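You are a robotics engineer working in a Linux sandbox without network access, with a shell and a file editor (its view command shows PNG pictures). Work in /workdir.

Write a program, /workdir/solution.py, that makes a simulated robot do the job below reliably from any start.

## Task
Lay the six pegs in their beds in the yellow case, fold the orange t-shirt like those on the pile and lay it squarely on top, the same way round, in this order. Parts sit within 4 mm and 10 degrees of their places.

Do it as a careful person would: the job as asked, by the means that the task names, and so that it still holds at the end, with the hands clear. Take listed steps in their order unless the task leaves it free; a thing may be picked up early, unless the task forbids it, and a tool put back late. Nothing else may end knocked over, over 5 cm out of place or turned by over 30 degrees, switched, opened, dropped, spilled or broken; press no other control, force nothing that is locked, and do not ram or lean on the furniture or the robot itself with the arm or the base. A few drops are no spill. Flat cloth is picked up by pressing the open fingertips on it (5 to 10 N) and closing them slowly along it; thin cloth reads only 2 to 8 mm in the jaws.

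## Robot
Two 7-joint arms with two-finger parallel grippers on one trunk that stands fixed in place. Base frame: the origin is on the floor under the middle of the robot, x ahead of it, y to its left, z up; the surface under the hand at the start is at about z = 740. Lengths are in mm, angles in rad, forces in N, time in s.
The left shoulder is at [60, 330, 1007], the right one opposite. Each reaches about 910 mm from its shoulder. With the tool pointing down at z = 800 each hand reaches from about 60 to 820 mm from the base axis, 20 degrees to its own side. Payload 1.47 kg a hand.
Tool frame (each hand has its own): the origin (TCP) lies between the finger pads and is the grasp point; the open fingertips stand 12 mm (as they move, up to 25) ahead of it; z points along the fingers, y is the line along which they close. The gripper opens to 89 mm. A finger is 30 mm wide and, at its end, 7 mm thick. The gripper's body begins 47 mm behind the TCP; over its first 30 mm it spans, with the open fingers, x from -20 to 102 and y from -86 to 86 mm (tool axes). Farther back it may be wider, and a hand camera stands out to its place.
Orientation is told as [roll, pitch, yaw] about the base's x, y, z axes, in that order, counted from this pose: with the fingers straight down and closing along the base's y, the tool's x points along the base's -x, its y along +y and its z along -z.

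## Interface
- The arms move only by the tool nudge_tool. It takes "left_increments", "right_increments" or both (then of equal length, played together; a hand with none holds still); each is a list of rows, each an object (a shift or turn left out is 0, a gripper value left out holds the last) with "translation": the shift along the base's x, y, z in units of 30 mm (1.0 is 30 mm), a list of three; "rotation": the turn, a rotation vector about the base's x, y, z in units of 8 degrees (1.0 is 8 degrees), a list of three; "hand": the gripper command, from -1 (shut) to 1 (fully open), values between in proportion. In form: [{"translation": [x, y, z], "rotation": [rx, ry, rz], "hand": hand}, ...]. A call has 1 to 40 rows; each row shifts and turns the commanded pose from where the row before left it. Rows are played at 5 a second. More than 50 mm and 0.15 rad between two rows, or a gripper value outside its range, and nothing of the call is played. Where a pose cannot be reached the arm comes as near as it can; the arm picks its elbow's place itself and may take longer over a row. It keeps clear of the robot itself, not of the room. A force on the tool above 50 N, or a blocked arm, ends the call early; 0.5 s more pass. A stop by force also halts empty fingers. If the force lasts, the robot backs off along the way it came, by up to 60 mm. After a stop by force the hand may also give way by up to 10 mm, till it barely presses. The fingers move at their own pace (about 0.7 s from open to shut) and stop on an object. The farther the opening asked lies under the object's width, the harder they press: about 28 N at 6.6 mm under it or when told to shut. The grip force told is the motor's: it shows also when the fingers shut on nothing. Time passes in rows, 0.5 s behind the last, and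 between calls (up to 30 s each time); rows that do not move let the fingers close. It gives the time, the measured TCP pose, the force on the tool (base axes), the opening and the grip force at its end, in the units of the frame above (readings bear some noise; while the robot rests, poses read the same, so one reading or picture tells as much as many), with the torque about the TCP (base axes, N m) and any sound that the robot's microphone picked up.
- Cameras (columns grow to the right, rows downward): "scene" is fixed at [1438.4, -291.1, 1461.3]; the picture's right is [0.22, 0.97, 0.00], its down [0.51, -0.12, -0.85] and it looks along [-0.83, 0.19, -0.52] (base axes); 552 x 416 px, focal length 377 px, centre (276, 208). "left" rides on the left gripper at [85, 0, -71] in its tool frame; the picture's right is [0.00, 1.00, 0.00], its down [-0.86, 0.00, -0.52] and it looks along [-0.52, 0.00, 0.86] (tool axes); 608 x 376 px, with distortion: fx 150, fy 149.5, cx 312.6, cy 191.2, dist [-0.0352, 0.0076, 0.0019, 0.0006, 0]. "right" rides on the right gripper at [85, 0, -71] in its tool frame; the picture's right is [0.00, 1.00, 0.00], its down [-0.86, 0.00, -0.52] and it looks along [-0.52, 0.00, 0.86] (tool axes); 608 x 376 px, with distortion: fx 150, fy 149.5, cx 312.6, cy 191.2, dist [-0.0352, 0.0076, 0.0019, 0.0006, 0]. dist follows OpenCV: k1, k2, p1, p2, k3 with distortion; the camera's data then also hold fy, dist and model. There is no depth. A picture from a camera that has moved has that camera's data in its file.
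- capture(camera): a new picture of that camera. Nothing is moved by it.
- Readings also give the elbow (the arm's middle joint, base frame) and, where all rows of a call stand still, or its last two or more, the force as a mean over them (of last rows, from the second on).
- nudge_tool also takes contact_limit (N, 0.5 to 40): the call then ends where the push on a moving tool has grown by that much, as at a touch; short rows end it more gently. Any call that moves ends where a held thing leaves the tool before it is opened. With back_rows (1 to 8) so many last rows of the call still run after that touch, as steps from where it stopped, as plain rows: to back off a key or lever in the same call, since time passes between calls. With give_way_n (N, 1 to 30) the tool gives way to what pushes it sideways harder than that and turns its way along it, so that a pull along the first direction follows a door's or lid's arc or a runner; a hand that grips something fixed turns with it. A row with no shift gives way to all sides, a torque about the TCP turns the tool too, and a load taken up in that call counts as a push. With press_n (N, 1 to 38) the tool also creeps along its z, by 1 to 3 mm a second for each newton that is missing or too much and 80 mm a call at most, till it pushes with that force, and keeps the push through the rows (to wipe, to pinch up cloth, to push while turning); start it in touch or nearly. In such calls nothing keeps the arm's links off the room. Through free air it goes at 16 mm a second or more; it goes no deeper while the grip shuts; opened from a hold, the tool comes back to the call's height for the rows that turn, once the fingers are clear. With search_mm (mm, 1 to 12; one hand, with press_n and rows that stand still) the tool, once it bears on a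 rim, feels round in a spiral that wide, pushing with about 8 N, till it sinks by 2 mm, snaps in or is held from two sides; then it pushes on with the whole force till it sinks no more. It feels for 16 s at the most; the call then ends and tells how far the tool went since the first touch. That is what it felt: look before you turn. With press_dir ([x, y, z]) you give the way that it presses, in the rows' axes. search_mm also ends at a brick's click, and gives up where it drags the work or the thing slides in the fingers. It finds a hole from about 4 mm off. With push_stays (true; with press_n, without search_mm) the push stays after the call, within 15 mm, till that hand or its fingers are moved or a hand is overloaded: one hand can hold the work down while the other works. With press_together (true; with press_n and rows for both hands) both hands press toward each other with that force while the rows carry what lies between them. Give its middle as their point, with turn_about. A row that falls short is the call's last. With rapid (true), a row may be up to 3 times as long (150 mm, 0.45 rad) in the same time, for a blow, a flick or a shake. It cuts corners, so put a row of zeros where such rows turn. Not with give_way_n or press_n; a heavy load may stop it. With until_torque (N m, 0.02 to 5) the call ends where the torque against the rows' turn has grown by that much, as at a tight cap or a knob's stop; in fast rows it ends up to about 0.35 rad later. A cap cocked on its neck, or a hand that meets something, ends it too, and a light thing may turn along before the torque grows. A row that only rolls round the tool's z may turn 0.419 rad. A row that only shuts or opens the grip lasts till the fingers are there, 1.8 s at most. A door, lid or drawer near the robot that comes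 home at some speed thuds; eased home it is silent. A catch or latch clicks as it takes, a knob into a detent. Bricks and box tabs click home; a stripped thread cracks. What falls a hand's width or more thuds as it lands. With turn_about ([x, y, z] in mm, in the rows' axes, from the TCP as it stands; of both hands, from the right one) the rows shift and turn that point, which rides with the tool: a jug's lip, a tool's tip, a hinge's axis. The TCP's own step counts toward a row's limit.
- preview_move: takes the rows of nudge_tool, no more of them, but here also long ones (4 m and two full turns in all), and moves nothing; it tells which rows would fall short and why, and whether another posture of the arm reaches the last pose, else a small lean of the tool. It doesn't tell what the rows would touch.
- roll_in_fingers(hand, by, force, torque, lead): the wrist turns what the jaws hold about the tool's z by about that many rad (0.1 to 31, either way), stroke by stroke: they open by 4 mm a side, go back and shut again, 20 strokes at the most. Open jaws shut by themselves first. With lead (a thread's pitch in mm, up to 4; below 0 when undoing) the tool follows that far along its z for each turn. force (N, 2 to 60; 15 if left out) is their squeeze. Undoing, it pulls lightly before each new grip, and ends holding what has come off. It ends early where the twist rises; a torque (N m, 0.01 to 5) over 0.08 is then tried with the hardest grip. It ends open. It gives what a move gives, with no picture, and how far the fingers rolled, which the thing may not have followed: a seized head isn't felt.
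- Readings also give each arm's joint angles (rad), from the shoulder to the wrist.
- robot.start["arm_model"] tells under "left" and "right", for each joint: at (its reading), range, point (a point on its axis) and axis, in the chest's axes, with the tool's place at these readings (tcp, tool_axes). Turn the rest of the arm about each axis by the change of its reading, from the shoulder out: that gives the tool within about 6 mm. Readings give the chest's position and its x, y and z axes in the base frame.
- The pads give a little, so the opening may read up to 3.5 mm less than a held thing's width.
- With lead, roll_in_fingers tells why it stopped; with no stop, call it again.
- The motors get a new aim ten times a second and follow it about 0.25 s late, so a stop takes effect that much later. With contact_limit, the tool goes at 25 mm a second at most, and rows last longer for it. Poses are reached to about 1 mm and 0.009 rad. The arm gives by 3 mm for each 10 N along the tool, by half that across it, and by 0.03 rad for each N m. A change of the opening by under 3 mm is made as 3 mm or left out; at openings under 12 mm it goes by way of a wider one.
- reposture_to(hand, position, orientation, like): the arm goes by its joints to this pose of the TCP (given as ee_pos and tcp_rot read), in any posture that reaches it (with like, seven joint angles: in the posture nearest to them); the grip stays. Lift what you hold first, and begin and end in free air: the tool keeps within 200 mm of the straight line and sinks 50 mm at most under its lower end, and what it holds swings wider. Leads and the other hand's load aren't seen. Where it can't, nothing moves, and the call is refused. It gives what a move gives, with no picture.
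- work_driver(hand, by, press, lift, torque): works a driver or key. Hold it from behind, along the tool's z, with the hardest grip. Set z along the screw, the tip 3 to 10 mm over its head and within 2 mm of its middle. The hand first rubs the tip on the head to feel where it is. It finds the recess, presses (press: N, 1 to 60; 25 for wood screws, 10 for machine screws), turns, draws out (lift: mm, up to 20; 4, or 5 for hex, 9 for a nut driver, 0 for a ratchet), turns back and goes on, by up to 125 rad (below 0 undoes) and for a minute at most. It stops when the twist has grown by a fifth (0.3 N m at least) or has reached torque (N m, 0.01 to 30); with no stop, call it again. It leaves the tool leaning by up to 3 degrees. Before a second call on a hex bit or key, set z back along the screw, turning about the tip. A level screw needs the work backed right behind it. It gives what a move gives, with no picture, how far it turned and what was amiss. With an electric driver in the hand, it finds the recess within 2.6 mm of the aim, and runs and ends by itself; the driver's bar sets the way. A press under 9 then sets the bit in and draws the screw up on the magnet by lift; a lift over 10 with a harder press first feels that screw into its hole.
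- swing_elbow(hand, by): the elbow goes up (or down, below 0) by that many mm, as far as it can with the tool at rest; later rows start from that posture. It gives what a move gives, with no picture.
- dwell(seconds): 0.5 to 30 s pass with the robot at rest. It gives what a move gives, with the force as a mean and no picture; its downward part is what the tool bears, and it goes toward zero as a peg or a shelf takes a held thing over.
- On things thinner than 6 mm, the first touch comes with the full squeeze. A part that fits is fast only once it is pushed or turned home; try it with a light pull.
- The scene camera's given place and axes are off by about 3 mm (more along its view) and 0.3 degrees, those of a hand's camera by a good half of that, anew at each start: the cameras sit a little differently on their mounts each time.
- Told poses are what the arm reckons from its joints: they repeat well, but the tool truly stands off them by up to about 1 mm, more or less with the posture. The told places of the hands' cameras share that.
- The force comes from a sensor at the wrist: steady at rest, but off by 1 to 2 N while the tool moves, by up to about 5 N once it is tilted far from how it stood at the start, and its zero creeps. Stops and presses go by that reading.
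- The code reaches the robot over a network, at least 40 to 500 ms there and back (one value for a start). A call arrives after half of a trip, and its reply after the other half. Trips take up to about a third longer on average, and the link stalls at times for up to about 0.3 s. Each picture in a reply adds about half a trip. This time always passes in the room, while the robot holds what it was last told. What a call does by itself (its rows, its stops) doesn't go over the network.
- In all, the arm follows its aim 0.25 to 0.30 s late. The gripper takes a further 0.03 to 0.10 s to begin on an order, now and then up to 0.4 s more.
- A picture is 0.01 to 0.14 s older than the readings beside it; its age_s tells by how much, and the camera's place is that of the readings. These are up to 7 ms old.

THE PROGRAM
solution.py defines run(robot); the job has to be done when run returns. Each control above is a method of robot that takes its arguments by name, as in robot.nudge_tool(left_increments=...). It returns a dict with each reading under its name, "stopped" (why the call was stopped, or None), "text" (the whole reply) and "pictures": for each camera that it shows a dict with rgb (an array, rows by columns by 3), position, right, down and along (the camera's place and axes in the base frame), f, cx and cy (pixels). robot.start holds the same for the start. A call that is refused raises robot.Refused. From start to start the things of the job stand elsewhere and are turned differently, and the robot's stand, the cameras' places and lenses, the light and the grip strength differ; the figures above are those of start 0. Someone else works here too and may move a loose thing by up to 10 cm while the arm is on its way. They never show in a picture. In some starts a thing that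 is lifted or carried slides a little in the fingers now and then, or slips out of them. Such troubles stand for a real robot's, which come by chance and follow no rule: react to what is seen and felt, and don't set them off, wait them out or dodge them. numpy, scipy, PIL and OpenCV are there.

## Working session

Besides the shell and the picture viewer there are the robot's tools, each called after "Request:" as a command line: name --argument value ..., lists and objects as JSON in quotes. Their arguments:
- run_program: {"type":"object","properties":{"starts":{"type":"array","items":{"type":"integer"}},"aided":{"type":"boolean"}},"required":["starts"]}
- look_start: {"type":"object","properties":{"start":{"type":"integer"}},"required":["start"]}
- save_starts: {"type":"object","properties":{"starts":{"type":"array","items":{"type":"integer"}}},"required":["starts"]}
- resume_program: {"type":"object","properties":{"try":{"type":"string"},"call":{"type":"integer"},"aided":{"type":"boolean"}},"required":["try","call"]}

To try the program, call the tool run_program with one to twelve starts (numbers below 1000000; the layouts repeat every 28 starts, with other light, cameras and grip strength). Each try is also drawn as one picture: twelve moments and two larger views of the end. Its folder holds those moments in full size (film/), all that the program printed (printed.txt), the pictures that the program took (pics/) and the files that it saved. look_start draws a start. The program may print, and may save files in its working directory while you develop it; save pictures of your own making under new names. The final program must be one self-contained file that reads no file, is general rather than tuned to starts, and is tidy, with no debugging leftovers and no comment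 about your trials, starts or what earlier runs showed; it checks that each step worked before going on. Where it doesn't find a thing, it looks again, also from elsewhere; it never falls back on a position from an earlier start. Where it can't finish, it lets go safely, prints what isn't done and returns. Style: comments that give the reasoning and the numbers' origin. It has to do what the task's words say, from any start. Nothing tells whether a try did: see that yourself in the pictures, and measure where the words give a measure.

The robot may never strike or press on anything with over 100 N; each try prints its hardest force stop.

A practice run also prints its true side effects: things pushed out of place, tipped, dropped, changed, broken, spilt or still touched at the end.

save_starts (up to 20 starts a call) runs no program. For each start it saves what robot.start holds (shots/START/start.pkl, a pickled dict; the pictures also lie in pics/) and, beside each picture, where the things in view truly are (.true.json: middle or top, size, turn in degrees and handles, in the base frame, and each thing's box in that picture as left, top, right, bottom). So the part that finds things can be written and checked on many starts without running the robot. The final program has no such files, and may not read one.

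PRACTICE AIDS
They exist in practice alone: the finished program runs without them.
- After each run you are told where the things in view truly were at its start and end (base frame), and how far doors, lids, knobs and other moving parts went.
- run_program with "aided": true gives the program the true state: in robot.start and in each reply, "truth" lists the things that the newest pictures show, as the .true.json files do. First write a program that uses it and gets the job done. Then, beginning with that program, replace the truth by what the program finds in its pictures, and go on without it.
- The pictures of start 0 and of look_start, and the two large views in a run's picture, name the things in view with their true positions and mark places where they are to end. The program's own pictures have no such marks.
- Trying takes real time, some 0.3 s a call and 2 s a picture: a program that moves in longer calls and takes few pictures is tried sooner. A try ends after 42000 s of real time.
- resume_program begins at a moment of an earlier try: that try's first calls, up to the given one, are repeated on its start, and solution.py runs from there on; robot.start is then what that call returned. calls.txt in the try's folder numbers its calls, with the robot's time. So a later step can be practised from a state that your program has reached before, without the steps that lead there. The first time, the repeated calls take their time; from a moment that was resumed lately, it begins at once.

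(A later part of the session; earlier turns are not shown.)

```bash
cd /workdir; cat dev/src/10_rig.py
```

```text
"""Lay six pegs in their case, then fold the T-shirt and lay it on the pile.

Lengths are in mm, angles in degrees, and places in the robot's base frame.
A hand's place is always that of its shut fingertips.
"""
import cv2
import numpy as np
from scipy import ndimage
from scipy.spatial.transform import Rotation

TABLE = 740.0
SIDE = {'left': 1, 'right': -1}
OTHER = {'left': 'right', 'right': 'left'}
OPEN = 89.0
TIP = 25.0      # the shut fingertips stand this far ahead of the TCP
UP = np.array([0.0, 0.0, 1.0])
CAMERA = np.array([85.0, 0.0, -71.0])   # a hand's camera in the tool's frame


class Setback(Exception):
    """A step did not work; the text says how."""


def vec(*parts):
    return np.hstack(parts).astype(float)


def norm(v):
    return float(np.linalg.norm(v))


def heading(angle):
    """Level unit vector at this angle from the base's x."""
    return vec(np.cos(np.radians(angle)), np.sin(np.radians(angle)), 0)


def bearing(v):
    return float(np.degrees(np.arctan2(v[1], v[0])))


def nearest_turn(angle, to, period=360):
    """The angle that is the same as this one and lies nearest to another."""
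    return to + (angle - to + period / 2) % period - period / 2


# ---------------------------------------------------------------- moving

def tool(yaw, lean=(0, 0)):
    """Axes of a tool that is turned by yaw and then leant.

    The lean is a level vector: it tells where the fingers point, and its
    length by how many degrees. The camera is on the left at yaw -90, ahead at
    -180 and on the right at -270; the wrist's stops lie around 0 and -360.
    """
    swing = Rotation.from_rotvec(np.radians([lean[1], -lean[0], 0]))
    twist = Rotation.from_euler('z', yaw, degrees=True)
    return (swing * twist).as_matrix() @ np.diag([-1.0, 1.0, -1.0])


def yaw_and_lean(axes, near=-180):
    """The inverse of tool(), as one vector."""
    z = axes[:, 2]
    lean = z[:2] * np.degrees(np.arctan2(norm(z[:2]), -z[2])) / max(norm(z[:2]), 1e-9)
    return vec(nearest_turn(bearing((tool(-180, lean).T @ axes)[[0, 1], 0] * [1, -1]) - 180, near), lean)


def shoulder(hand):
    return vec(60, 330 * SIDE[hand], 1007)


def within_reach(hand, tip, axes, most=80):
    """These axes, leant away from the shoulder as far as the reach demands.

    From the arm's model: the last joint's bend lies 272 mm behind the tips,
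    the wrist's centre 76 mm beside that, and it gets 640 mm from the shoulder.
    """
    hinge = np.cross(-UP, heading(bearing(tip - shoulder(hand))))
    for angle in np.radians(np.arange(most)):
        leant = Rotation.from_rotvec(hinge * angle).as_matrix() @ axes
        z = leant[:, 2]
        bend = tip - 272 * z - shoulder(hand)
        beside = bend - z * (bend @ z)
        if norm(bend - 76 * beside / norm(beside)) < 628:
            break
    return leant


def leg(hand, start, tip, axes, count):
    """Poses (tip, yaw, lean) in even steps from a start; None keeps what was.

    As it is the yaw and the lean that change evenly, no turn passes the wrist's stop.
    """
    tip = start[:3] if tip is None else tip
    if axes is None:
        return np.linspace(start, vec(tip, start[3:]), count + 1)
    poses = np.linspace(start, vec(tip, yaw_and_lean(within_reach(hand, tip, axes))), count + 1)
    for row, pose in enumerate(poses[:-1]):
        pose[3:] = yaw_and_lean(within_reach(hand, pose[:3], tool(pose[3], pose[4:]), 1 + 3 * row), pose[3])
    return poses


class Rig:
    """The robot, with its last readings."""

    def __init__(self, robot):
        self.robot = robot
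        self.state = robot.start
        self.mount = {hand: np.zeros(3) for hand in SIDE}

    def axes(self, hand):
        turn = Rotation.from_euler('xyz', self.state[hand + '_tcp_rot'])
        return turn.as_matrix() @ tool(0)

    def tip(self, hand):
        return vec(self.state[hand + '_ee_pos']) + TIP * self.axes(hand)[:, 2]

    def attitude(self, hand):
        """Yaw and lean; the last joint tells on which side of the wrist's stop the hand is."""
        return yaw_and_lean(self.axes(hand), SIDE[hand] * np.degrees(self.state[hand + '_joint angles'][6]) - 180)

    def opening(self, hand):
        return self.state[hand + '_grip_width']

    def force(self, hand):
        return vec(self.state[hand + '_contact_force'])

    def look(self, camera):
        data = self.robot.capture(camera=camera)['pictures'][camera]
        return Picture(data, self.opening(camera), self.mount[camera]) if camera in SIDE else Picture(data)

    def play(self, rows, **options):
        """Play rows for one hand or both; False if the call was stopped."""
        for first in range(0, len(next(iter(rows.values()))), 40):
            self.state = self.robot.nudge_tool(
                **{hand + '_increments': r[first:first + 40] for hand, r in rows.items()}, **options)
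            if self.state['stopped']:
                return False
        return True

    def move(self, ways, step=40, **options):
        """Move hands together along waypoints (tip, axes, opening); None keeps what was."""
        starts = {hand: vec(self.tip(hand), self.attitude(hand)) for hand in ways}
        rows = {hand: [] for hand in ways}
        for stage in zip(*ways.values()):
            count, excess = 1, 1
            for _ in range(5):
                count = int(np.ceil(count * max(excess, 1) - 1e-6))
                legs = [leg(hand, starts[hand], tip, axes, count) for hand, (tip, axes, _) in zip(ways, stage)]
                # A row may turn by 8.6 degrees; yaw and lean add up at the worst.
                excess = max(max(norm(d[:3]) / step, (abs(d[3]) + norm(d[4:])) / 8)
                             for poses in legs for d in np.diff(poses, axis=0))
                if excess < 1.001:
                    break
            for hand, poses, (_, _, opening) in zip(ways, legs, stage):
                starts[hand] = poses[-1]
                for a, b in zip(poses, poses[1:]):
                    was, will = tool(a[3], a[4:]), tool(b[3], b[4:])
                    shift = b[:3] - a[:3] - TIP * (will[:, 2] - was[:, 2])
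                    turn = np.degrees(Rotation.from_matrix(will @ was.T).as_rotvec())
                    row = {'translation': (shift / 30).tolist(), 'rotation': (turn / 8).tolist()}
                    if opening is not None:
                        row['hand'] = 2 * opening / OPEN - 1
                    rows[hand].append(row)
        return self.play(rows, **options)

    def hover(self, hand, tip, axes, splay=20):
        """Go to a pose in free air with the elbow splayed outward, away from the other arm.

        Rows leave the elbow to drift. Here the first joint turns outward and the third
        back by as much; the pose itself decides the others, so rough angles do.
        """
        axes = within_reach(hand, tip, axes)
        inward = -SIDE[hand] * bearing(tip - shoulder(hand))
        like = [inward - splay, 30, splay, 90, 0, 60, SIDE[hand] * (yaw_and_lean(axes)[0] + 180) + inward]
        try:
            self.state = self.robot.reposture_to(
                hand=hand, position=(tip - TIP * axes[:, 2]).tolist(), like=np.radians(like).tolist(),
                orientation=Rotation.from_matrix(axes @ tool(0).T).as_euler('xyz').tolist())
        except self.robot.Refused:
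            self.go(hand, tip, axes)

    def go(self, hand, tip=None, axes=None, opening=None, **options):
        return self.move({hand: [(tip, axes, opening)]}, **options)

    def grip(self, hands, opening, **options):
        """Open or shut the fingers on the spot."""
        return self.play({hand: [{'hand': 2 * opening / OPEN - 1}] for hand in hands}, **options)

    def touch_down(self, hand, lowest):
        """Sink till the hand feels something; tells whether it did."""
        return not self.go(hand, vec(self.tip(hand)[:2], lowest), step=5, contact_limit=3)
```

```bash
cd /workdir; cat dev/src/40_site.py
```

```text
# ---------------------------------------------------------------- the folding place

# Sizes along x and along y, as measured in rectified pictures.
BASKET_SIZE, BASKET_RIM = (242, 320), TABLE + 90
BOARD_SIZE, BOARD_TOP = (250, 220), TABLE + 6
PILE_SIZE, PILE_TOP = (182, 164), TABLE + 47


def look_from(rig, hand, place, axes, opening=OPEN):
    """A picture with the hand's camera at this place."""
    rig.go(hand, place - axes @ (CAMERA - vec(0, 0, TIP)), axes, opening)
    return rig.look(hand)


def look_over(rig, hand, spot, height=420):
    """A picture from above; with this lean the camera sees 30 degrees ahead and behind."""
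    return look_from(rig, hand, vec(spot[:2], TABLE + height), tool(-180, (12, 0)))


def search(rig, hand, spot, locate, height=420):
    """Look for something from above a spot, then from other places."""
    for shift in ((0, 0), (-70, 90), (60, -70), (-50, -120), (40, 140)):
        try:
            return locate(look_over(rig, hand, spot[:2] + shift, height))
        except Setback as setback:
            missing = setback
    raise missing


def largest_patch(mask):
    """The largest connected part of a mask, with its holes filled."""
    outlines, _ = cv2.findContours(mask.astype(np.uint8), cv2.RETR_EXTERNAL, cv2.CHAIN_APPROX_NONE)
    patch = np.zeros(mask.shape, np.uint8)
    if outlines:
        cv2.drawContours(patch, [max(outlines, key=cv2.contourArea)], 0, 1, cv2.FILLED)
    return patch > 0


def shirt_patch(picture, grid, z):
    patch = largest_patch(grid.view(picture, picture.orangeness(), z) > 0)
    if patch.sum() * grid.pitch ** 2 < 90 ** 2:
        raise Setback('the shirt is not in view')
    return patch


def locate_heap(picture, z):
    """The innermost point of the shirt as it lies."""
    grid = Grid((150, -850), (950, 450), 3)
    depth = cv2.distanceTransform(shirt_patch(picture, grid, z).astype(np.uint8), cv2.DIST_L2, 5)
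    return grid.xy[depth > 0.8 * depth.max()].mean(axis=0)


def locate_basket(picture, near):
    grid = Grid(near[:2] - [200, 240], near[:2] + [200, 240], 4)
    (_, pose), = find_boxes(grid, grid.view(picture, picture.whiteness(), BASKET_RIM), BASKET_SIZE, 14, 1,
                            range(-12, 13, 3), hollow=True)
    pose, _, share = fit_prism(picture, picture.whiteness(), box_edges(*BASKET_SIZE, 35), BASKET_RIM, BASKET_RIM,
                               pose, [9, 6, 4, 4])
    if share < 0.55:
        raise Setback('the basket is not in view')
    return pose


def locate_pile(picture):
    """The pose of the top shirt's outline; its collar is toward the robot."""
    grid = Grid((400, -850), (980, 250), 4)
    score = np.clip(picture.blueness() * 3, 0, 1)
    (contrast, pose), = find_boxes(grid, grid.view(picture, score, PILE_TOP - 5), PILE_SIZE, 20, 1, range(-24, 25, 3))
    if contrast < 0.8:
        raise Setback('the pile is not in view')
    return fit_prism(picture, score, box_edges(*PILE_SIZE, 25), PILE_TOP - 14, PILE_TOP - 8, pose, [9, 6, 4, 4])[0]


def locate_board(picture, near):
    covered = grown((picture.orangeness() > 0) | (picture.redness() < -0.1), 3)
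    pose, _, share = fit_prism(picture, np.where(covered, np.nan, 2 * picture.redness()),
                               box_edges(*BOARD_SIZE, 8), TABLE, BOARD_TOP, near, [14, 9, 4, 4])
    if share < 0.3:
        raise Setback("the pile's board is not in view")
    return pose


def shove_basket(rig, basket, by):
    """Push the basket along y by its left wall, with both open fingers, which keeps it square."""
    side = np.sign(by)
    # At the height of the fingers the wall stands 10 mm inside the rim's edge; they are 30 mm wide.
    touch = basket[1] + BASKET_SIZE[1] / 2 - 5 - 15 * side
    start, z = touch - 22 * side, BASKET_RIM - 40
    rig.hover('right', vec(basket[0], start, TABLE + 200), tool(-90))
    rig.go('right', vec(basket[0], start, BASKET_RIM + 10), opening=OPEN)
    if rig.go('right', vec(basket[0], start, z), step=5, contact_limit=5):
        rig.move({'right': [(vec(basket[0], y, z), None, None)
                            for y in (touch, touch + by, touch + by - 10 * side)]}, step=12)
    rig.go('right', vec(rig.tip('right')[:2], TABLE + 200))


def slide_board(rig, board, goal):
    """Press two fingertips on the board's right margin and slide it, pile and all, to the goal.

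    They stand nearer to the robot than the board's middle, where the hand need
    not lean, and 4 mm inside its edge, which keeps the hand off the pile.
    """
    start, end = (placed([(-40, 4 - BOARD_SIZE[1] / 2)], pose)[0] for pose in (board, goal))
    # At this opening the tips stand 6.5 mm behind the shut ones.
    z = BOARD_TOP - 6.5
    rig.hover('right', vec(start, TABLE + 200), tool(board[2] - 270))
    rig.move({'right': [(vec(start, z + above), tool(board[2] - 270), 70) for above in (60, 18, 6)]})
    rig.play({'right': [{'translation': [0, 0, 0]}] * 3}, press_n=12)
    # Easing in and out keeps the top shirt from sliding.
    count, z = int(np.clip(norm(end - start) / 15, 4, 38)), rig.tip('right')[2]
    shares = (1 - np.cos(np.linspace(0, np.pi, count + 1)[1:])) / 2
    rig.move({'right': [(vec(start + share * (end - start), z), tool(board[2] + share * (goal[2] - board[2]) - 270), None)
                        for share in shares]}, press_n=12)
    rig.move({'right': [(vec(end, z + above), tool(goal[2] - 270), None) for above in (20, 200)]})


class Site:
    """Where the shirt is folded: between the basket and the case, with the hem near the robot."""

    def __init__(self, rig, case):
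        self.case = case
        pile = search(rig, 'right', vec(640, -480), locate_pile)
        self.board = search(rig, 'right', pile - [30, 0, 0], lambda p: locate_board(p, locate_pile(p) - [7, 0, 0]), 300)
        self.basket = search(rig, 'right', self.board - [265, 0, 0],
                             lambda p: locate_basket(p, locate_heap(p, BASKET_RIM - 40)))
        # The sleeves reach 190 mm to each side, and the diagonal with the hands 245.
        case_edge = placed(box(*CASE_SIZE), case)[:, 1].min()
        self.y = min(case_edge - 200, self.board[1] + BOARD_SIZE[1] / 2 + 265)
        # The board has to pass behind the folded shirt, which is 195 mm long.
        self.hem = self.board[0] - BOARD_SIZE[0] / 2 - 238

    def spot(self, x, y=0):
        return vec(self.hem + x, self.y + y)
```

```bash
cd /workdir; cat dev/src/50_spread.py dev/src/60_fold.py
```

```text
# ---------------------------------------------------------------- handling cloth

HANGING = TABLE + 590   # the shirt hangs 450 mm at most, and a hand has to pass below it


def facing(hand, angle):
    """Axes with the jaws shutting along x, leant toward the other hand, the camera outside."""
    return tool(-180 + 90 * SIDE[hand], (0, -SIDE[hand] * angle))


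def holds_cloth(rig, hand):
    return 0.5 < rig.opening(hand) < 25


def carry(rig, ways, step=40):
    """Move hands that hold the shirt."""
    if not rig.move(ways, step) or not all(holds_cloth(rig, hand) for hand in ways):
        raise Setback('the shirt slipped out of the fingers')


def rise(rig, hands=SIDE, height=TABLE + 190):
    low = [hand for hand in hands if rig.tip(hand)[2] < height - 10]
    if low:
        rig.move({hand: [(vec(rig.tip(hand)[:2], height), rig.axes(hand), None)] for hand in low})


def stand_back(rig, site, hands=SIDE):
    rise(rig, hands)
    for hand in hands:
        spot = vec(site.spot(130, 300 * SIDE[hand]), TABLE + 280)
        if norm(spot - rig.tip(hand)) > 10:
            rig.hover(hand, spot, tool(-180))


def pinch(rig, places, opening=36, floor=TABLE, hover=True):
    """Pinch up flat cloth; the places are a spot and axes for each hand."""
    ways = {}
    for hand, (spot, axes) in places.items() if hover else ():
        rig.hover(hand, vec(spot, TABLE + 190), axes)
    for hand, (spot, axes) in places.items():
        axes = within_reach(hand, vec(spot, floor), axes)
        corner = abs(axes[2, 0]) * 15 + abs(axes[2, 1]) * (opening / 2 + 7)
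        ways[hand] = [(vec(spot, floor + corner + above), axes, opening) for above in (60, 18, 6)]
    rig.move(ways)
    rig.play({hand: [{'translation': [0, 0, 0]}] * 3 + [{'hand': -1}] for hand in places}, press_n=6)
    if not all(holds_cloth(rig, hand) for hand in places):
        raise Setback('the fingers did not catch the cloth')


def let_go(rig, aways, opening=28):
    """Open a little while rising, then draw the fingers away, so that no cloth comes along."""
    rig.move({hand: [(rig.tip(hand) + vec(vec(away) * share, up), rig.axes(hand), opening)
                     for share, up in ((0, 2), (0, 4), (0, 6), (1, 30), (1, 55))] for hand, away in aways.items()})


def span(rig):
    return norm(rig.tip('left') - rig.tip('right'))


def tauten(rig, hand, longest):
    """Draw one hand from the other till the cloth between them pulls; gives their distance."""
    fixed = rig.tip(OTHER[hand])
    rig.go(hand, fixed + (rig.tip(hand) - fixed) * max(1, longest / span(rig)), step=5, contact_limit=3)
    if not all(holds_cloth(rig, hand) for hand in SIDE):
        raise Setback('the shirt slipped out of the fingers')
    return span(rig)


def shake(rig, hand, way):
    there, back, rest = ({'translation': (vec(way) * sign / 30).tolist()} for sign in (1, -1, 0))
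    rig.play({hand: [there, rest, back, rest] * 3 + [rest] * 4}, rapid=True)


# ---------------------------------------------------------------- spreading the shirt

# One half of the flat shirt's outline, from the hem round the sleeve to the collar:
# lengths from the hem and from the centre line.
HALF_OUTLINE = np.array([(0, 143), (223, 143), (222, 178), (312, 186), (353, 118), (388, 48), (370, 0)], float)
OUTLINE = np.vstack([HALF_OUTLINE, HALF_OUTLINE[-2::-1] * [1, -1]])


def local(points, pose):
    """Places as seen from a pose: the inverse of placed()."""
    return placed(np.asarray(points, float) - pose[:2], vec(0, 0, -pose[2]))


def view_shirt(rig, site, z=TABLE + 5, hand='left'):
    """The places that the shirt covers, and those of its print."""
    stand_back(rig, site)
    picture = look_over(rig, hand, site.spot(200))
    stand_back(rig, site)
    grid = Grid(site.spot(-120, -350), site.spot(560, 350), 2)
    patch = shirt_patch(picture, grid, z)
    return grid.xy[patch], grid.xy[patch & (grid.view(picture, picture.orangeness(), z) < -0.1)]


def corner(cloth, score):
    """Where to pinch the corner that scores highest: amid the cloth within 30 mm of it."""
    return cloth[np.linalg.norm(cloth - cloth[np.argmax(score)], axis=1) < 30].mean(axis=0)


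def fit_shirt(cloth):
    """The flat outline's pose (that of the hem's middle) and the share of it that the cloth leaves bare."""
    grid = Grid((-60, -260), (460, 260), 2)
    flat = grid.draw(OUTLINE)
    middle = grid.xy[flat].mean(axis=0)

    def covered(pose):
        cells = np.round((local(cloth, pose) - grid.low) / grid.pitch).astype(int)
        return flat[tuple(np.clip(cells, 0, np.array(flat.shape) - 1).T)].sum() / flat.sum()

    pose = max((vec(cloth.mean(axis=0) - middle[0] * heading(yaw)[:2], yaw) for yaw in range(-24, 25, 3)), key=covered)
    for size in (8, 4, 4, 2, 2, 1, 1):
        steps = [vec(0, 0, 0), vec(size, 0, 0), vec(0, size, 0), vec(0, -size * 0.9, size / 4)]
        pose = max((pose + sign * step for step in steps for sign in (1, -1)), key=covered)
    return pose, 1 - covered(pose)


def locate_tip(picture):
    """The corner that sticks out farthest from the shirt as it lies, and the shirt's middle."""
    grid = Grid((150, -850), (950, 450), 2)
    cloth = grid.xy[shirt_patch(picture, grid, TABLE + 8)]
    middle = cloth.mean(axis=0)
    return corner(cloth, np.linalg.norm(cloth - middle, axis=1)), middle


def lift_by_tip(rig, hand, tip, middle, floor=TABLE):
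    """The camera's side of the hand is over the shirt, where no wall of the basket can be."""
    yaw = np.clip(nearest_turn(bearing(middle - tip) - 180, -180), -300, -60)
    pinch(rig, {hand: (tip, tool(yaw))}, floor=floor)
    carry(rig, {hand: [(vec(tip + share * (middle - tip), TABLE + height), tool(yaw), None)
                       for share, height in ((0.1, 50), (1, 200), (1, 530))]})


def find_lowest(rig, hand, top):
    """The lowest tip of the shirt that hangs from the top, carved out of three side views."""
    grid = Grid(top[:2] - 120, top[:2] + 120, 4)
    points = np.array([np.column_stack([grid.xy.reshape(-1, 2), np.full(grid.xy.size // 2, z)])
                       for z in np.arange(TABLE + 40, top[2] - 120, 4)])
    votes, level = np.zeros(points.shape[:2], int), top[2] - 400
    for number, (shift, distance) in enumerate(((0, 260), (140, 210), (-110, 210))):
        place = vec(top[0] + shift, top[1] + SIDE[hand] * distance, max(level, BASKET_RIM + 70))
        picture = look_from(rig, hand, place, facing(hand, 75))
        seen = picture.sample(picture.orangeness(), points)
        votes += np.where(np.isnan(seen), 0, np.where(seen > 0, 1, -9))
        # One view tells no depth, so at first the shirt is taken to hang straight down.
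        solid = votes > 1 if number else (votes > 0) & (np.abs(points[..., 1] - top[1]) < 6)
        parts, count = ndimage.label(solid.reshape(-1, *grid.shape))
        if not count:
            raise Setback('the hanging shirt is not in view')
        cloth = points[(parts == np.argmax(np.bincount(parts.ravel())[1:]) + 1).reshape(votes.shape)]
        level = cloth[:, 2].min()
    return vec(cloth[cloth[:, 2] < level + 24, :2].mean(axis=0), level)


def hang(rig, site, holder):
    carry(rig, {holder: [(vec(site.spot(160), HANGING), facing(holder, 55), None)]})


def take_lowest(rig, taker):
    """Take the lowest tip of the shirt that hangs from the other hand."""
    axes = facing(taker, 75)
    for _ in range(3):
        # The pads are 30 mm wide, and their middle lies 25 mm behind the tips.
        tip = find_lowest(rig, taker, rig.tip(OTHER[taker])) + 10 * UP + 20 * axes[:, 2]
        rig.move({taker: [(tip - 110 * axes[:, 2], axes, 70), (tip, None, None)]})
        rig.grip([taker], 0)
        if holds_cloth(rig, taker):
            return
        rig.go(taker, tip - 110 * axes[:, 2], opening=70)
    raise Setback('the lowest tip was not caught')


def hold_apart(rig, site, apart, height, angle):
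    carry(rig, {hand: [(vec(site.spot(160, SIDE[hand] * apart / 2), height), facing(hand, angle), None)] for hand in SIDE})


def pass_over(rig, site, holder):
    """The holder lets go from the same height as the other hand, so that the shirt does not fall far."""
    hold_apart(rig, site, 170, HANGING - 90, 55)
    rig.grip([holder], 70)
    rig.go(holder, vec(site.spot(160, SIDE[holder] * 300), HANGING - 170), facing(holder, 65))


def lay(rig, middle, way, apart, drop):
    """Lay the shirt out by drawing it over the table along x while the hands sink.

    The hands end so far apart at this middle. They get there going away from
    the robot (way 1) or toward it, with a drop of cloth behind them.
    """
    start, top = middle - [way * (drop + 20), 0], TABLE + drop + 40
    carry(rig, {hand: [(vec(spot + [0, SIDE[hand] * apart / 2], z), tool(nearest_turn(-90, rig.attitude(hand)[0], 180)), None)
                       for spot, z in ((start, top), (start, top - 30), ((start + middle) / 2, TABLE + drop / 2 + 12),
                                       (middle, TABLE + 16))] for hand in SIDE}, 35)
    let_go(rig, {hand: (22 * way, 0) for hand in SIDE})


def lift_by_corners(rig, corners, over, drop, longest):
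    """Pinch two corners and lift them over the rest, so that nothing is dragged; gives the taut length between them."""
    right, left = sorted(corners, key=lambda spot: spot[1])
    places = {'left': left, 'right': right}
    line, here = bearing(left - right), (left + right) / 2
    yaw = nearest_turn(line, -170, 180)
    pinch(rig, {hand: (spot, tool(yaw)) for hand, spot in places.items()})
    half = norm(left - right) / 2 - 5
    carry(rig, {hand: [(vec(here + share * (over - here) + SIDE[hand] * half * heading(line + turn * (90 - line))[:2],
                            TABLE + height), tool(yaw + turn * (90 - line)), None)
                       for share, height, turn in ((0.05, 30, 0), (0.6, 0.45 * drop, 0), (0.9, 0.85 * drop, 0.3),
                                                   (1, drop + 40, 1))] for hand in SIDE})
    return tauten(rig, 'left', longest)


def find_sleeves(cloth, middle):
    """The sleeves of a shirt that lies doubled along its diagonal, which runs along y through this middle."""
    behind, aside = middle[0] - cloth[:, 0], cloth[:, 1] - middle[1]
    # The diagonal's end at a sleeve has the shoulder beside it; that at the hem is pointed.
    side = np.sign(np.sum(aside > aside.max() - 90) - np.sum(aside < aside.min() + 90))
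    return corner(cloth, side * aside - 0.3 * behind), corner(cloth, behind - 0.5 * side * aside)


def find_hem(cloth):
    """The two corners of the end that is near the robot."""
    end = cloth[cloth[:, 0] < cloth[:, 0].min() + 130]
    return [corner(end, side * end[:, 1] - end[:, 0]) for side in (1, -1)]


# ---------------------------------------------------------------- folding

def turn_over(rig, moves, rise):
    """Carry pinched edges over in an arc. A move is (start, end, yaw, first lean, last lean)."""
    carry(rig, {hand: [(vec(start + (end - start) * (1 - np.cos(np.pi * t)) / 2,
                            TABLE + rise * norm(end - start) / 2 * np.sin(np.pi * t) + 4 + 13 * t),
                        tool(yaw, vec(first) + t * (vec(last) - first)), None) for t in np.arange(1, 9) / 8]
                for hand, (start, end, yaw, first, last) in moves.items()}, 28)
    let_go(rig, {hand: 18 * (end - start) / norm(end - start) for hand, (start, end, *_) in moves.items()}, 26)
```

```bash
cd /workdir; cat dev/x_s2.py dev/overlay.py dev/lib.py dev/build.sh
```

```text
DRY=False
STARTS=[0,1,4,8,12,17,19,24,2,10,26,6]
spy_on('find_lowest','locate_basket','locate_pile','locate_board','tauten','find_sleeves','find_hem','fit_shirt','locate_tip')
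def SH(): return np.array(THINGS['orange t-shirt']['own_corners'])[:,:2]
def T(rig,what):
    if not DRY: log('   *',what); rig.look('scene')
FAKE=[None]
def fake(site,P,pose):
    g=Grid(site.spot(-120,-350),site.spot(560,350),2); FAKE[0]=g.xy[g.draw(*[placed(p,pose) for p in P])]
if DRY:
    def holds_cloth(rig,hand): return True
    def lift_by_tip(rig,hand,tip,middle,floor=0): rig.go(hand,vec(tip,TABLE+540),tool(-90),0)
    def find_lowest(rig,hand,top): look_from(rig,hand,top+[0,SIDE[hand]*260,-400],facing(hand,75)); return top-[0,0,420]
    def tauten(rig,hand,longest): return longest-30
    def view_shirt(rig,site,z=0,hand='left'):
        stand_back(rig,site); return FAKE[0],[]
def reach_out(q,side,v0,v1):
    m=(q[:,0]>v0)&(q[:,0]<v1); return np.percentile(side*q[m,1],99.5)
def side_fold(rig,site,cloth,pose,side,var):
    q=local(cloth,pose); far='left' if side>0 else 'right'; near=OTHER[far]
    uh=reach_out(q,side,5,45); us=reach_out(q,side,255,290)
    fh,fs=(87,87) if side>0 else (np.clip(174-reach_out(q,1,10,70),75,100),np.clip(174-reach_out(q,1,240,320),75,100))
    v0=np.percentile(q[(side*q[:,1]>uh-40)&(q[:,0]<100),0],1)
    log('   fold',side,fm(pose),fm([uh,us,v0,fh,fs]))
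    out=side*heading(pose[2]+90)[:2]; yaw=pose[2]-180
    P=lambda v,u:placed([(v,side*u)],pose)[0]
    inset=[14,26,16,18][var]; opening=[36,36,36,50][var]
    moves={near:(P(v0+20,uh-10),P(v0+20,2*fh+18-uh+10),yaw,0*out,28*out)}
    if var==2: moves[far]=(P(272,us-inset),P(272,2*fs+29-us+inset),yaw+90*side,-18*out,35*out)
    else: moves[far]=(P(272,us-inset),P(272,2*fs+opening/2-us+inset),yaw,-[10,0,0,10][var]*out,38*out)
    m=moves[far]; rig.hover(far,vec(m[0],TABLE+190),tool(m[2],m[3]),45)
    m=moves[near]; rig.hover(near,vec(m[0][0],site.y-side*140,TABLE+190),tool(m[2]),0)
    rig.move({near:[(vec(m[0][0],site.y-side*110,TABLE+60),None,36),(vec(m[0],TABLE+45),tool(m[2],m[3]),None)]})
    pinch(rig,{h:(m[0],tool(m[2],m[3])) for h,m in moves.items()},opening,hover=False)
    turn_over(rig,moves,0.8)
    rig.move({far:[(rig.tip(far)+[0,0,50],tool(moves[far][2]),None),(vec(rig.tip(far)[0],site.y+side*160,TABLE+190),tool(moves[far][2]),None)],
              near:[(vec(rig.tip(near)[0],site.y-side*40,TABLE+85),None,None),(vec(rig.tip(near)[0],site.y-side*160,TABLE+190),tool(-180),None)]})
def half_fold(rig,site,cloth,pose):
    q=local(cloth,pose); mid=(reach_out(q,1,20,350)-reach_out(q,-1,20,350))/2
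    lo,hi=np.percentile(q[:,0],[0.5,99.9]); ahead=heading(pose[2])[:2]; left=heading(pose[2]+90)[:2]
    moves={}
    for h,s in SIDE.items():
        u=mid+s*64; vp=np.percentile(q[abs(q[:,1]-u)<12,0],99.5)-20
        moves[h]=(placed([(vp,u)],pose)[0],placed([(lo+hi+18-vp,u)],pose)[0],pose[2]-180+90*s,-s*18*left,-s*14*left+12*ahead)
    log('   half',fm([mid,lo,hi]),[fm(m[0]) for m in moves.values()])
    pinch(rig,{h:(m[0],tool(m[2],m[3])) for h,m in moves.items()})
    turn_over(rig,moves,0.85)
def bring_board(rig,site):
    b=search(rig,'right',site.board-[30,0,0],lambda p:locate_board(p,locate_pile(p)-[7,0,0]),300)
    goal=min(site.y+60,-60)
    slide_board(rig,b,vec(b[0],goal,0))
    return vec(b[0],goal,0)
def lay_on_pile(rig,site,cloth,pile,var):
    (cx,cy),(w,hh),a=cv2.minAreaRect(cloth.astype(np.float32)); pose=vec(cx,cy,nearest_turn(a,0,90))
    q=local(cloth,pose); lo=np.percentile(q[:,0],2); hi=np.percentile(q[:,0],99); mid=np.mean(np.percentile(q[:,1],[2,98]))
    log('   package',fm(pose),fm([w,hh,lo,hi,mid]))
    ahead=heading(pose[2])[:2]; left=heading(pose[2]+90)[:2]
    lean,opening,inset,way=[(0,54,18,1),(14,44,13,1),(0,40,12,-1)][var]
    edge_=lo if way>0 else hi
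    pinch(rig,{h:(placed([(edge_+way*inset,mid+s*60)],pose)[0],tool(pose[2]-180+90*s,-s*13*left+lean*ahead)) for h,s in SIDE.items()},opening)
    L=hi-lo-inset-opening/2
    ways={h:[(vec(placed([(edge_+way*(inset+x),mid+s*61)],pose)[0],TABLE+z),None,None) for x,z in ((3,20),(25,80),(80,140),(L+10,L+45),(L+10,L+100))] for h,s in SIDE.items()}
    carry(rig,ways,28); T(rig,'package up')
    ahead=heading(pile[2])[:2]; left=heading(pile[2]+90)[:2]; far=PILE_SIZE[0]/2
    ways={h:[(vec(placed([(way*(far-x),s*61)],pile)[0],PILE_TOP+z),tool(pile[2]-180+90*s,-s*13*left+(30 if way>0 else 0)*ahead),None) for x,z in ((10,L+50),(10,L+20),(14,L),(0.4*L,0.85*L),(0.72*L,0.58*L),(0.93*L,0.3*L),(L+2,14))] for h,s in SIDE.items()}
    carry(rig,{h:w[:2] for h,w in ways.items()},28); T(rig,'over pile')
    carry(rig,{h:w[2:] for h,w in ways.items()},25); T(rig,'down')
    let_go(rig,{h:-22*way*ahead for h in SIDE},34)
def get_diagonal(rig,site,holder,kind):
    for attempt in range(4):
        taker=OTHER[holder]
        hang(rig,site,holder); T(rig,'hang')
        if kind or attempt:
            shake(rig,holder,[(0,0,-130),(0,0,-130),(130,0,0)][kind]); T(rig,'shaken')
        else: rig.robot.dwell(seconds=1)
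        take_lowest(rig,taker)
        L=tauten(rig,taker,475); T(rig,'taut')
        if L>390: return L
        if attempt==1: pass_over(rig,site,holder); holder=taker
        else:
            rig.grip([taker],70); rig.go(taker,rig.tip(taker)-130*rig.axes(taker)[:,2])
    return L
def checked(found,true,cloth):
    true=[corner(cloth,-np.linalg.norm(cloth-t,axis=1)) for t in true]
    if DRY or max(min(norm(f-t) for f in found) for t in true)<75: return found
    log('   VISION WRONG',fm(found),fm(true)); return true
def by_sleeves(rig,site,sleeves):
    L=lift_by_corners(rig,sleeves,site.spot(230),310,385); T(rig,'sleeves up')
    lay(rig,site.spot(325),1,L-14,305)
    fake(site,[np.minimum(OUTLINE,[312,999])],vec(site.spot(15),0))
    return view_shirt(rig,site)
def unfold(rig,site,v):
    holder='right'
    if v%4==3 and not DRY:
        heap=search(rig,'right',site.basket,lambda p:locate_heap(p,TABLE+60))-[19,5]
        rig.move({'right':[(vec(heap,TABLE+180),tool(-180),60),(vec(heap,TABLE+63),None,None)]}); rig.grip(['right'],0)
        carry(rig,{'right':[(vec(heap,TABLE+480),None,None)]})
        hang(rig,site,'right'); shake(rig,'right',(0,0,-130)); T(rig,'heap'); take_lowest(rig,'left'); pass_over(rig,site,'right'); holder='left'
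    else: lift_by_tip(rig,'right',*search(rig,'right',site.basket,locate_tip),TABLE+4)
    for attempt in range(2):
        L=get_diagonal(rig,site,holder,v%3)
        hold_apart(rig,site,L-45,TABLE+330,10)
        lay(rig,site.spot(385,-15),1,L-18,260)
        s=1 if v%2 else -1
        fake(site,[[(0,225*s),(-77,205*s),(-216,110*s),(-256,-42*s),(-185,-98*s),(0,-225*s)]],vec(site.spot(385,-15),0))
        cloth,_=view_shirt(rig,site)
        cloth,pr=by_sleeves(rig,site,checked(find_sleeves(cloth,site.spot(385,-15)),SH()[2:],cloth)); log('   print',len(pr))
        if DRY or attempt or SH()[3,1]<SH()[2,1]: break
        log('   WRONG PARITY')
        lift_by_tip(rig,'right',corner(cloth,cloth[:,1]+0.3*cloth[:,0]),cloth.mean(0)); holder='right'
    for attempt in range(2):
        L=lift_by_corners(rig,checked(find_hem(cloth),SH()[:2],cloth),site.spot(230),385,300); T(rig,'hem up')
        lay(rig,site.spot(20),-1,L-14,375)
        fake(site,[OUTLINE],vec(site.spot(0),3))
        cloth,pr=view_shirt(rig,site); log('   print',len(pr))
        pose,bare=fit_shirt(cloth)
        if bare<0.07 or attempt: return cloth,pose
        cloth,pr=by_sleeves(rig,site,checked([corner(cloth,s*cloth[:,1]+0.3*cloth[:,0]) for s in (1,-1)],SH()[2:],cloth))
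def body(robot):
    v=variant(robot,STARTS); log('variant',v)
    rig=Rig(Spy(robot))
    rig.move({'left':[(vec(500,270,1050),tool(-270),None)],'right':[(vec(480,-330,1080),tool(-180),None)]})
    case=search_case(rig,vec(520,220,0)); calibrate(rig,case)
    rig.go('left',vec(450,280,1050),tool(-180))
    site=Site(rig,case); log('site',site.hem,site.y)
    edge_=site.basket[1]+160; goal=min(edge_,site.y-228)
    if edge_-goal>8: shove_basket(rig,site.basket,goal-edge_)
    site.basket[1]+=goal-edge_
    stand_back(rig,site)
    cloth,pose=unfold(rig,site,v)
    fv=[0,1,2,3,1,2,3,0,2,3,0,1][v]
    side_fold(rig,site,cloth,pose,1,fv)
    fake(site,[np.minimum(OUTLINE,[999,87])],pose)
    cloth,_=view_shirt(rig,site)
    side_fold(rig,site,cloth,pose,-1,fv)
    fake(site,[np.clip(OUTLINE,[-9,-87],[999,87])],pose)
    cloth,_=view_shirt(rig,site)
    half_fold(rig,site,cloth,pose)
    fake(site,[np.clip(OUTLINE,[-9,-87],[194,87])],pose)
    cloth,_=view_shirt(rig,site,TABLE+12)
    stand_back(rig,site)
    b=bring_board(rig,site)
    stand_back(rig,site)
    pile=locate_pile(look_over(rig,'left',b[:2]-[60,0],330)); pile[2]=locate_board(rig.look('left'),pile-[7,0,0])[2]
    cloth,_=view_shirt(rig,site,TABLE+12)
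    stand_back(rig,site)
    lay_on_pile(rig,site,cloth,pile,v//4)
    stand_back(rig,site)
    b=locate_board(look_over(rig,'left',b[:2]-[30,0],330),pile-[7,0,0]); stand_back(rig,site); rig.look('scene')
    slide_board(rig,b,site.board)
    if edge_-goal>8: shove_basket(rig,site.basket,edge_-goal)
    look_over(rig,'right',site.board[:2]-[30,0],330)
def run(robot):
    try: body(robot)
    except Exception:
        import traceback; log(traceback.format_exc())

# ===== development overlay: logging only =====
import time as _time, sys as _sys
def log(*a):
    with open('log.txt','a') as f: print(*a,file=f)
def fm(v,d=0): return None if v is None else (np.round(np.asarray(v,float),d).tolist() if d else np.round(np.asarray(v,float)).astype(int).tolist())
LAST={}; THINGS={}; NOW=[]; CALL=[0]
class Spy:
    def __init__(s,robot):
        s.r=robot; s.start=robot.start; s.Refused=robot.Refused; s.note(robot.start)
    def note(s,r):
        LAST.update({k:v for k,v in r.items() if 'grip_width' in k})
        if r.get('truth') is not None and r.get('pictures'):
            NOW[:]=r['truth']
        for t in r.get('truth',[]): THINGS[t['name']]=t
    def __getattr__(s,name):
        def call(**kw):
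            t=_time.time()
            try: r=getattr(s.r,name)(**kw)
            except s.Refused as e: CALL[0]+=1; log('    REFUSED',name,kw.get('hand'),fm(kw.get('position')),str(e)[:200]); raise
            CALL[0]+=1; s.note(r)
            f=_sys._getframe(1); who=[]
            while f and len(who)<2:
                if f.f_code.co_name not in ('play','move','go','grip','look','touch_down','wrapped','<listcomp>','<dictcomp>'): who.append(f.f_code.co_name)
                f=f.f_back
            if name=='capture':
                import pickle
                sh=THINGS.get('orange t-shirt')
                pickle.dump((dict(r['pictures'][kw['camera']],opening=r.get(kw['camera']+'_grip_width',LAST.get(kw['camera']+'_grip_width'))),list(NOW),who),open(f'cap_{CALL[0]:03d}.pkl','wb'))
                log(f"#{CALL[0]} cap {kw['camera']} {who[0]}",*([fm(sh['own_corners']),fm(sh['neck']),sh['lies_open']] if sh and 'peg' not in ''.join(who) else []))
            else:
                hs=[h for h in SIDE if h+'_increments' in kw or kw.get('hand')==h] or list(SIDE)
                log(f"#{CALL[0]} {who[0]} t={r['time_s']} r={_time.time()-t:.0f}",*[f"{h[0].upper()}={fm(r[h+'_ee_pos'],1 if 'peg' in ''.join(who) else 0)} w{r[h+'_grip_width']} g{r[h+'_gripper_force']:.0f} {fm(r[h+'_contact_force'])}"+(f" e{fm(r[h+'_elbow'])} j{fm(np.degrees(r[h+'_joint angles']))}" if 'reach' in r['text'] or name=='reposture_to' else '') for h in hs],(r.get('stopped') or '').replace('the force on the tool changed by as much as was asked','TOUCH').replace('stopped in ','').split('; the commanded')[0][:110],*['!!'+l[:190] for l in r['text'].split('\n') if 'reach' in l or 'sound' in l or 'sank' in l])
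            return r
        return call
def spy_on(*names):
    for n in names:
        def make(f,n):
            def wrapped(*a,**k):
                r=f(*a,**k)
                def show(x):
                    if isinstance(x,(tuple,list)): return [show(y) for y in x]
                    if isinstance(x,np.ndarray): return fm(x,1) if x.size<20 else x.shape
                    if isinstance(x,(float,np.floating)): return round(float(x),3)
                    return x
                log('   ',n,show(r)); return r
            return wrapped
        globals()[n]=make(globals()[n],n)
_print=print
def print(*a,**k):
    _print(*a,**k)
    if 'file' not in k: log('>>>',*a)
P0={0:406.4,1:460.6,2:450.5,3:420.6,4:473.7,5:444.1,6:384.8,7:365.0,8:428.0,9:451.0,10:389.0,11:385.6,12:404.8,13:449.7,14:387.2,15:398.2,16:374.2,17:443.4,18:376.6,19:381.5,20:443.5,21:422.4,22:381.4,23:436.0,24:362.3,25:445.6,26:457.4,27:455.0}
def variant(robot,starts): return int(np.argmin([abs(P0[s]-robot.start['right_ee_pos'][0]) for s in starts]))
_move=Rig.move
def move(self,ways,step=40,**o):
    ok=_move(self,ways,step,**o)
    for h,w in ways.items():
        t=[x[0] for x in w if x[0] is not None]
        if t and 'contact_limit' not in o and norm(self.tip(h)-t[-1])>6: log('    SHORT',h,fm(t[-1]),fm(self.tip(h)-t[-1]))
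    return ok
Rig.move=move
import sys,pickle,glob,json,numpy as np,cv2
exec(''.join(open(f).read() for f in sorted(glob.glob('/workdir/dev/src/*.py'))))
def cap(f):
    p,t,w=pickle.load(open(f,'rb')); return Picture(p,p.get('opening',{'pick_peg':33,'seat_peg':18.4,'is_seated':30}.get(w[0],89)) if 'dist' in p else None),t,w
def shot(n,cam):
    s=pickle.load(open(f'/workdir/shots/{n}/start.pkl','rb'))
    t=json.load(open(glob.glob(f'/workdir/shots/{n}/pics/*{cam}.true.json')[0]))
    return Picture(s['pictures'][cam],None if cam=='scene' else 89),t,s
def sheet(ims,cols,out):
    h=max(i.shape[0] for i in ims); w=max(i.shape[1] for i in ims)
    ims=[np.pad(i,((0,h-i.shape[0]),(0,w-i.shape[1]),(0,0))) for i in ims]
    while len(ims)%cols: ims.append(ims[0]*0)
    cv2.imwrite(out,np.vstack([np.hstack(ims[i:i+cols]) for i in range(0,len(ims),cols)])[:,:,::-1])
def top(pic,g,z): return np.ascontiguousarray(np.nan_to_num(g.view(pic,pic.rgb,z)).astype(np.uint8))
def poly(im,g,P,col,closed=True):
    cv2.polylines(im,[np.round((np.asarray(P)[:,1::-1]-g.low[::-1])/g.pitch*8).astype(np.int32)],closed,col,1,cv2.LINE_AA,3)
def dot(im,g,p,col,r=3):
    cv2.circle(im,tuple(int(v) for v in np.round((np.asarray(p)[1::-1]-g.low[::-1])/g.pitch)),r,col,-1)
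def label(im,s): cv2.putText(im,str(s),(3,13),0,0.45,(255,255,255),2); cv2.putText(im,str(s),(3,13),0,0.45,(0,0,0),1)
def fm(v,d=0): return None if v is None else (np.round(np.asarray(v,float),d).tolist() if d else np.round(np.asarray(v,float)).astype(int).tolist())
def things(n):
    out={}
    for f in glob.glob(f'/workdir/shots/{n}/pics/*.true.json'):
        t=json.load(open(f))
        if isinstance(t,dict): t=t.get('things',t)
        for x in t: out[(x['name'],tuple(x['centre']))]=x
    return list(out.values())
#!/bin/sh
# build.sh EXPERIMENT: core + logging overlay + experiment
cd /workdir; cat dev/src/*.py dev/overlay.py "$1" > solution.py; python3 -m py_compile solution.py
```

```bash
cd /workdir; for s in 24 17; do echo == $s; grep -n -A14 "slide_board" runs/023_start$s/log.txt | tail -32; done; ls runs/023_start24 runs/023_start24/film; cat runs/023_start24/calls.txt | tail -22 | cut -c1-260
```

```text
== 24
106:#89 slide_board t=233.6 r=5 R=[640, -697, 770] w69.6 g0 [0, 0, 1] 
107:#90 slide_board t=235.5 r=7 R=[641, -698, 766] w65.2 g4 [-1, 0, 11] 
108:#91 slide_board t=236.6 r=6 R=[641, -698, 766] w70.4 g0 [1, -1, 0] row 2 (right hand): the held thing left the tool
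109-    SHORT right [640, -262, 741] [1, -437, -1]
110:#92 slide_board t=241.3 r=17 R=[641, -262, 966] w70.4 g0 [1, -1, 1] 
111-#93 hover t=244.9 r=10 R=[447, -516, 1044] w70.4 g0 [1, -1, 0] e[61, -335, 1305] j[-21, -10, -5, 114, -1, 75, -25] 
112-#94 look_from t=247.0 r=6 L=[552, -156, 984] w88.8 g0 [0, -1, 1] 
113-#95 cap left look_from [[528, -564, 747], [436, -561, 745], [362, -524, 748], [466, -692, 745]] [337, -637, 755] 0.23
114-    locate_pile [783.7, -269.4, 3.0]
115-#96 cap left body [[528, -564, 747], [436, -561, 745], [362, -524, 748], [466, -692, 745]] [337, -637, 755] 0.23
116-Traceback (most recent call last):
117-  File "solution.py", line 1239, in run
118-    try: body(robot)
119-         ~~~~^^^^^^^
120-  File "solution.py", line 1229, in body
121-    pile=locate_pile(look_over(rig,'left',b[:2]-[60,0],330)); pile[2]=locate_board(rig.look('left'),pile-[7,0,0])[2]
122-                                                                      ~~~~~~~~~~~~^^^^^^^^^^^^^^^^^^^^^^^^^^^^^^^
123-  File "solution.py", line 1063, in wrapped
124-    r=f(*a,**k)
== 17
101:#84 slide_board t=225.8 r=4 R=[706, -545, 770] w69.6 g0 [0, 0, 0] 
102:#85 slide_board t=227.3 r=4 R=[707, -545, 764] w70.4 g9 [-5, 1, 15] 
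103:#86 slide_board t=233.1 r=29 R=[714, -170, 764] w68.5 g4 [1, -4, 12] 
104:#87 slide_board t=234.5 r=7 R=[707, -163, 813] w70.4 g0 [0, 0, 0] row 3 (right hand): the held thing left the tool
105-    SHORT right [711, -166, 939] [-4, 3, -152]
106-#88 rise t=236.9 r=5 R=[707, -163, 954] w70.4 g0 [0, 0, 0] 
107-#89 hover t=240.7 r=10 R=[518, -366, 1045] w70.4 g0 [0, 0, 0] e[92, -332, 1303] j[-5, -4, 0, 109, 0, 75, -5] 
108-#90 look_from t=243.8 r=7 L=[622, -59, 984] w88.8 g0 [0, 0, 0] 
109-#91 cap left look_from [[578, -418, 747], [486, -414, 745], [413, -377, 748], [516, -545, 745]] [387, -490, 755] 0.23
110-    locate_pile [773.5, -59.8, -7.5]
111-#92 cap left body [[578, -418, 747], [486, -414, 745], [413, -377, 748], [516, -545, 745]] [387, -490, 755] 0.23
112-    locate_board [771.0, -70.8, -3.6]
113-#93 hover t=246.7 r=6 L=[518, 235, 1047] w88.8 g0 [0, 0, 0] e[99, 323, 1302] j[17, -3, -5, 107, 0, 76, 12] 
114-   package [485, -62, 3] [196, 176, -94, 95, 0]
115-#94 hover t=250.6 r=9 L=[565, 9, 954] w88.8 g0 [0, 0, 0] e[204, 281, 1263] j[12, 21, 20, 96, 5, 57, 121] 
116-#95 hover t=253.7 r=7 R=[572, -122, 955] w70.4 g0 [0, 0, 0] e[186, -324, 1277] j[-10, 16, 30, 103, 5, 59, 103] 
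117-#96 pinch t=256.0 r=5 L=[564, 8, 773] w40.5 g0 [0, 0, 0] R=[572, -123, 773] w39.6 g0 [0, 0, 0] 
118-#97 pinch t=258.0 r=5 L=[564, 6, 767] w0.0 g17 [0, 0, 2] R=[571, -121, 767] w0.0 g18 [-1, -1, 5] 
runs/023_start24:
calls.txt
cap_003.pkl
cap_005.pkl
cap_007.pkl
cap_010.pkl
cap_012.pkl
cap_014.pkl
cap_023.pkl
cap_028.pkl
cap_087.pkl
cap_095.pkl
cap_096.pkl
film
film.png
log.txt
pics
printed.txt
solution.py

runs/023_start24/film:
00_0s.png
01_23s.png
02_35s.png
03_57s.png
04_82s.png
05_102s.png
06_114s.png
07_137s.png
08_162s.png
09_192s.png
10_216s.png
11_248s.png
75 199.1 s reposture_to
76 200.7 s reposture_to
77 203.4 s reposture_to
78 206.7 s reposture_to
79 209.7 s nudge_tool
80 211.6 s nudge_tool
81 216.4 s nudge_tool
82 218.2 s nudge_tool
83 219.9 s nudge_tool
84 223.3 s reposture_to
85 226.0 s reposture_to
86 227.8 s nudge_tool
87 228.0 s capture
88 231.2 s reposture_to
89 233.6 s nudge_tool
90 235.5 s nudge_tool
91 236.6 s nudge_tool
92 241.3 s nudge_tool
93 244.9 s reposture_to
94 247.0 s nudge_tool
95 247.2 s capture
96 247.7 s capture
```

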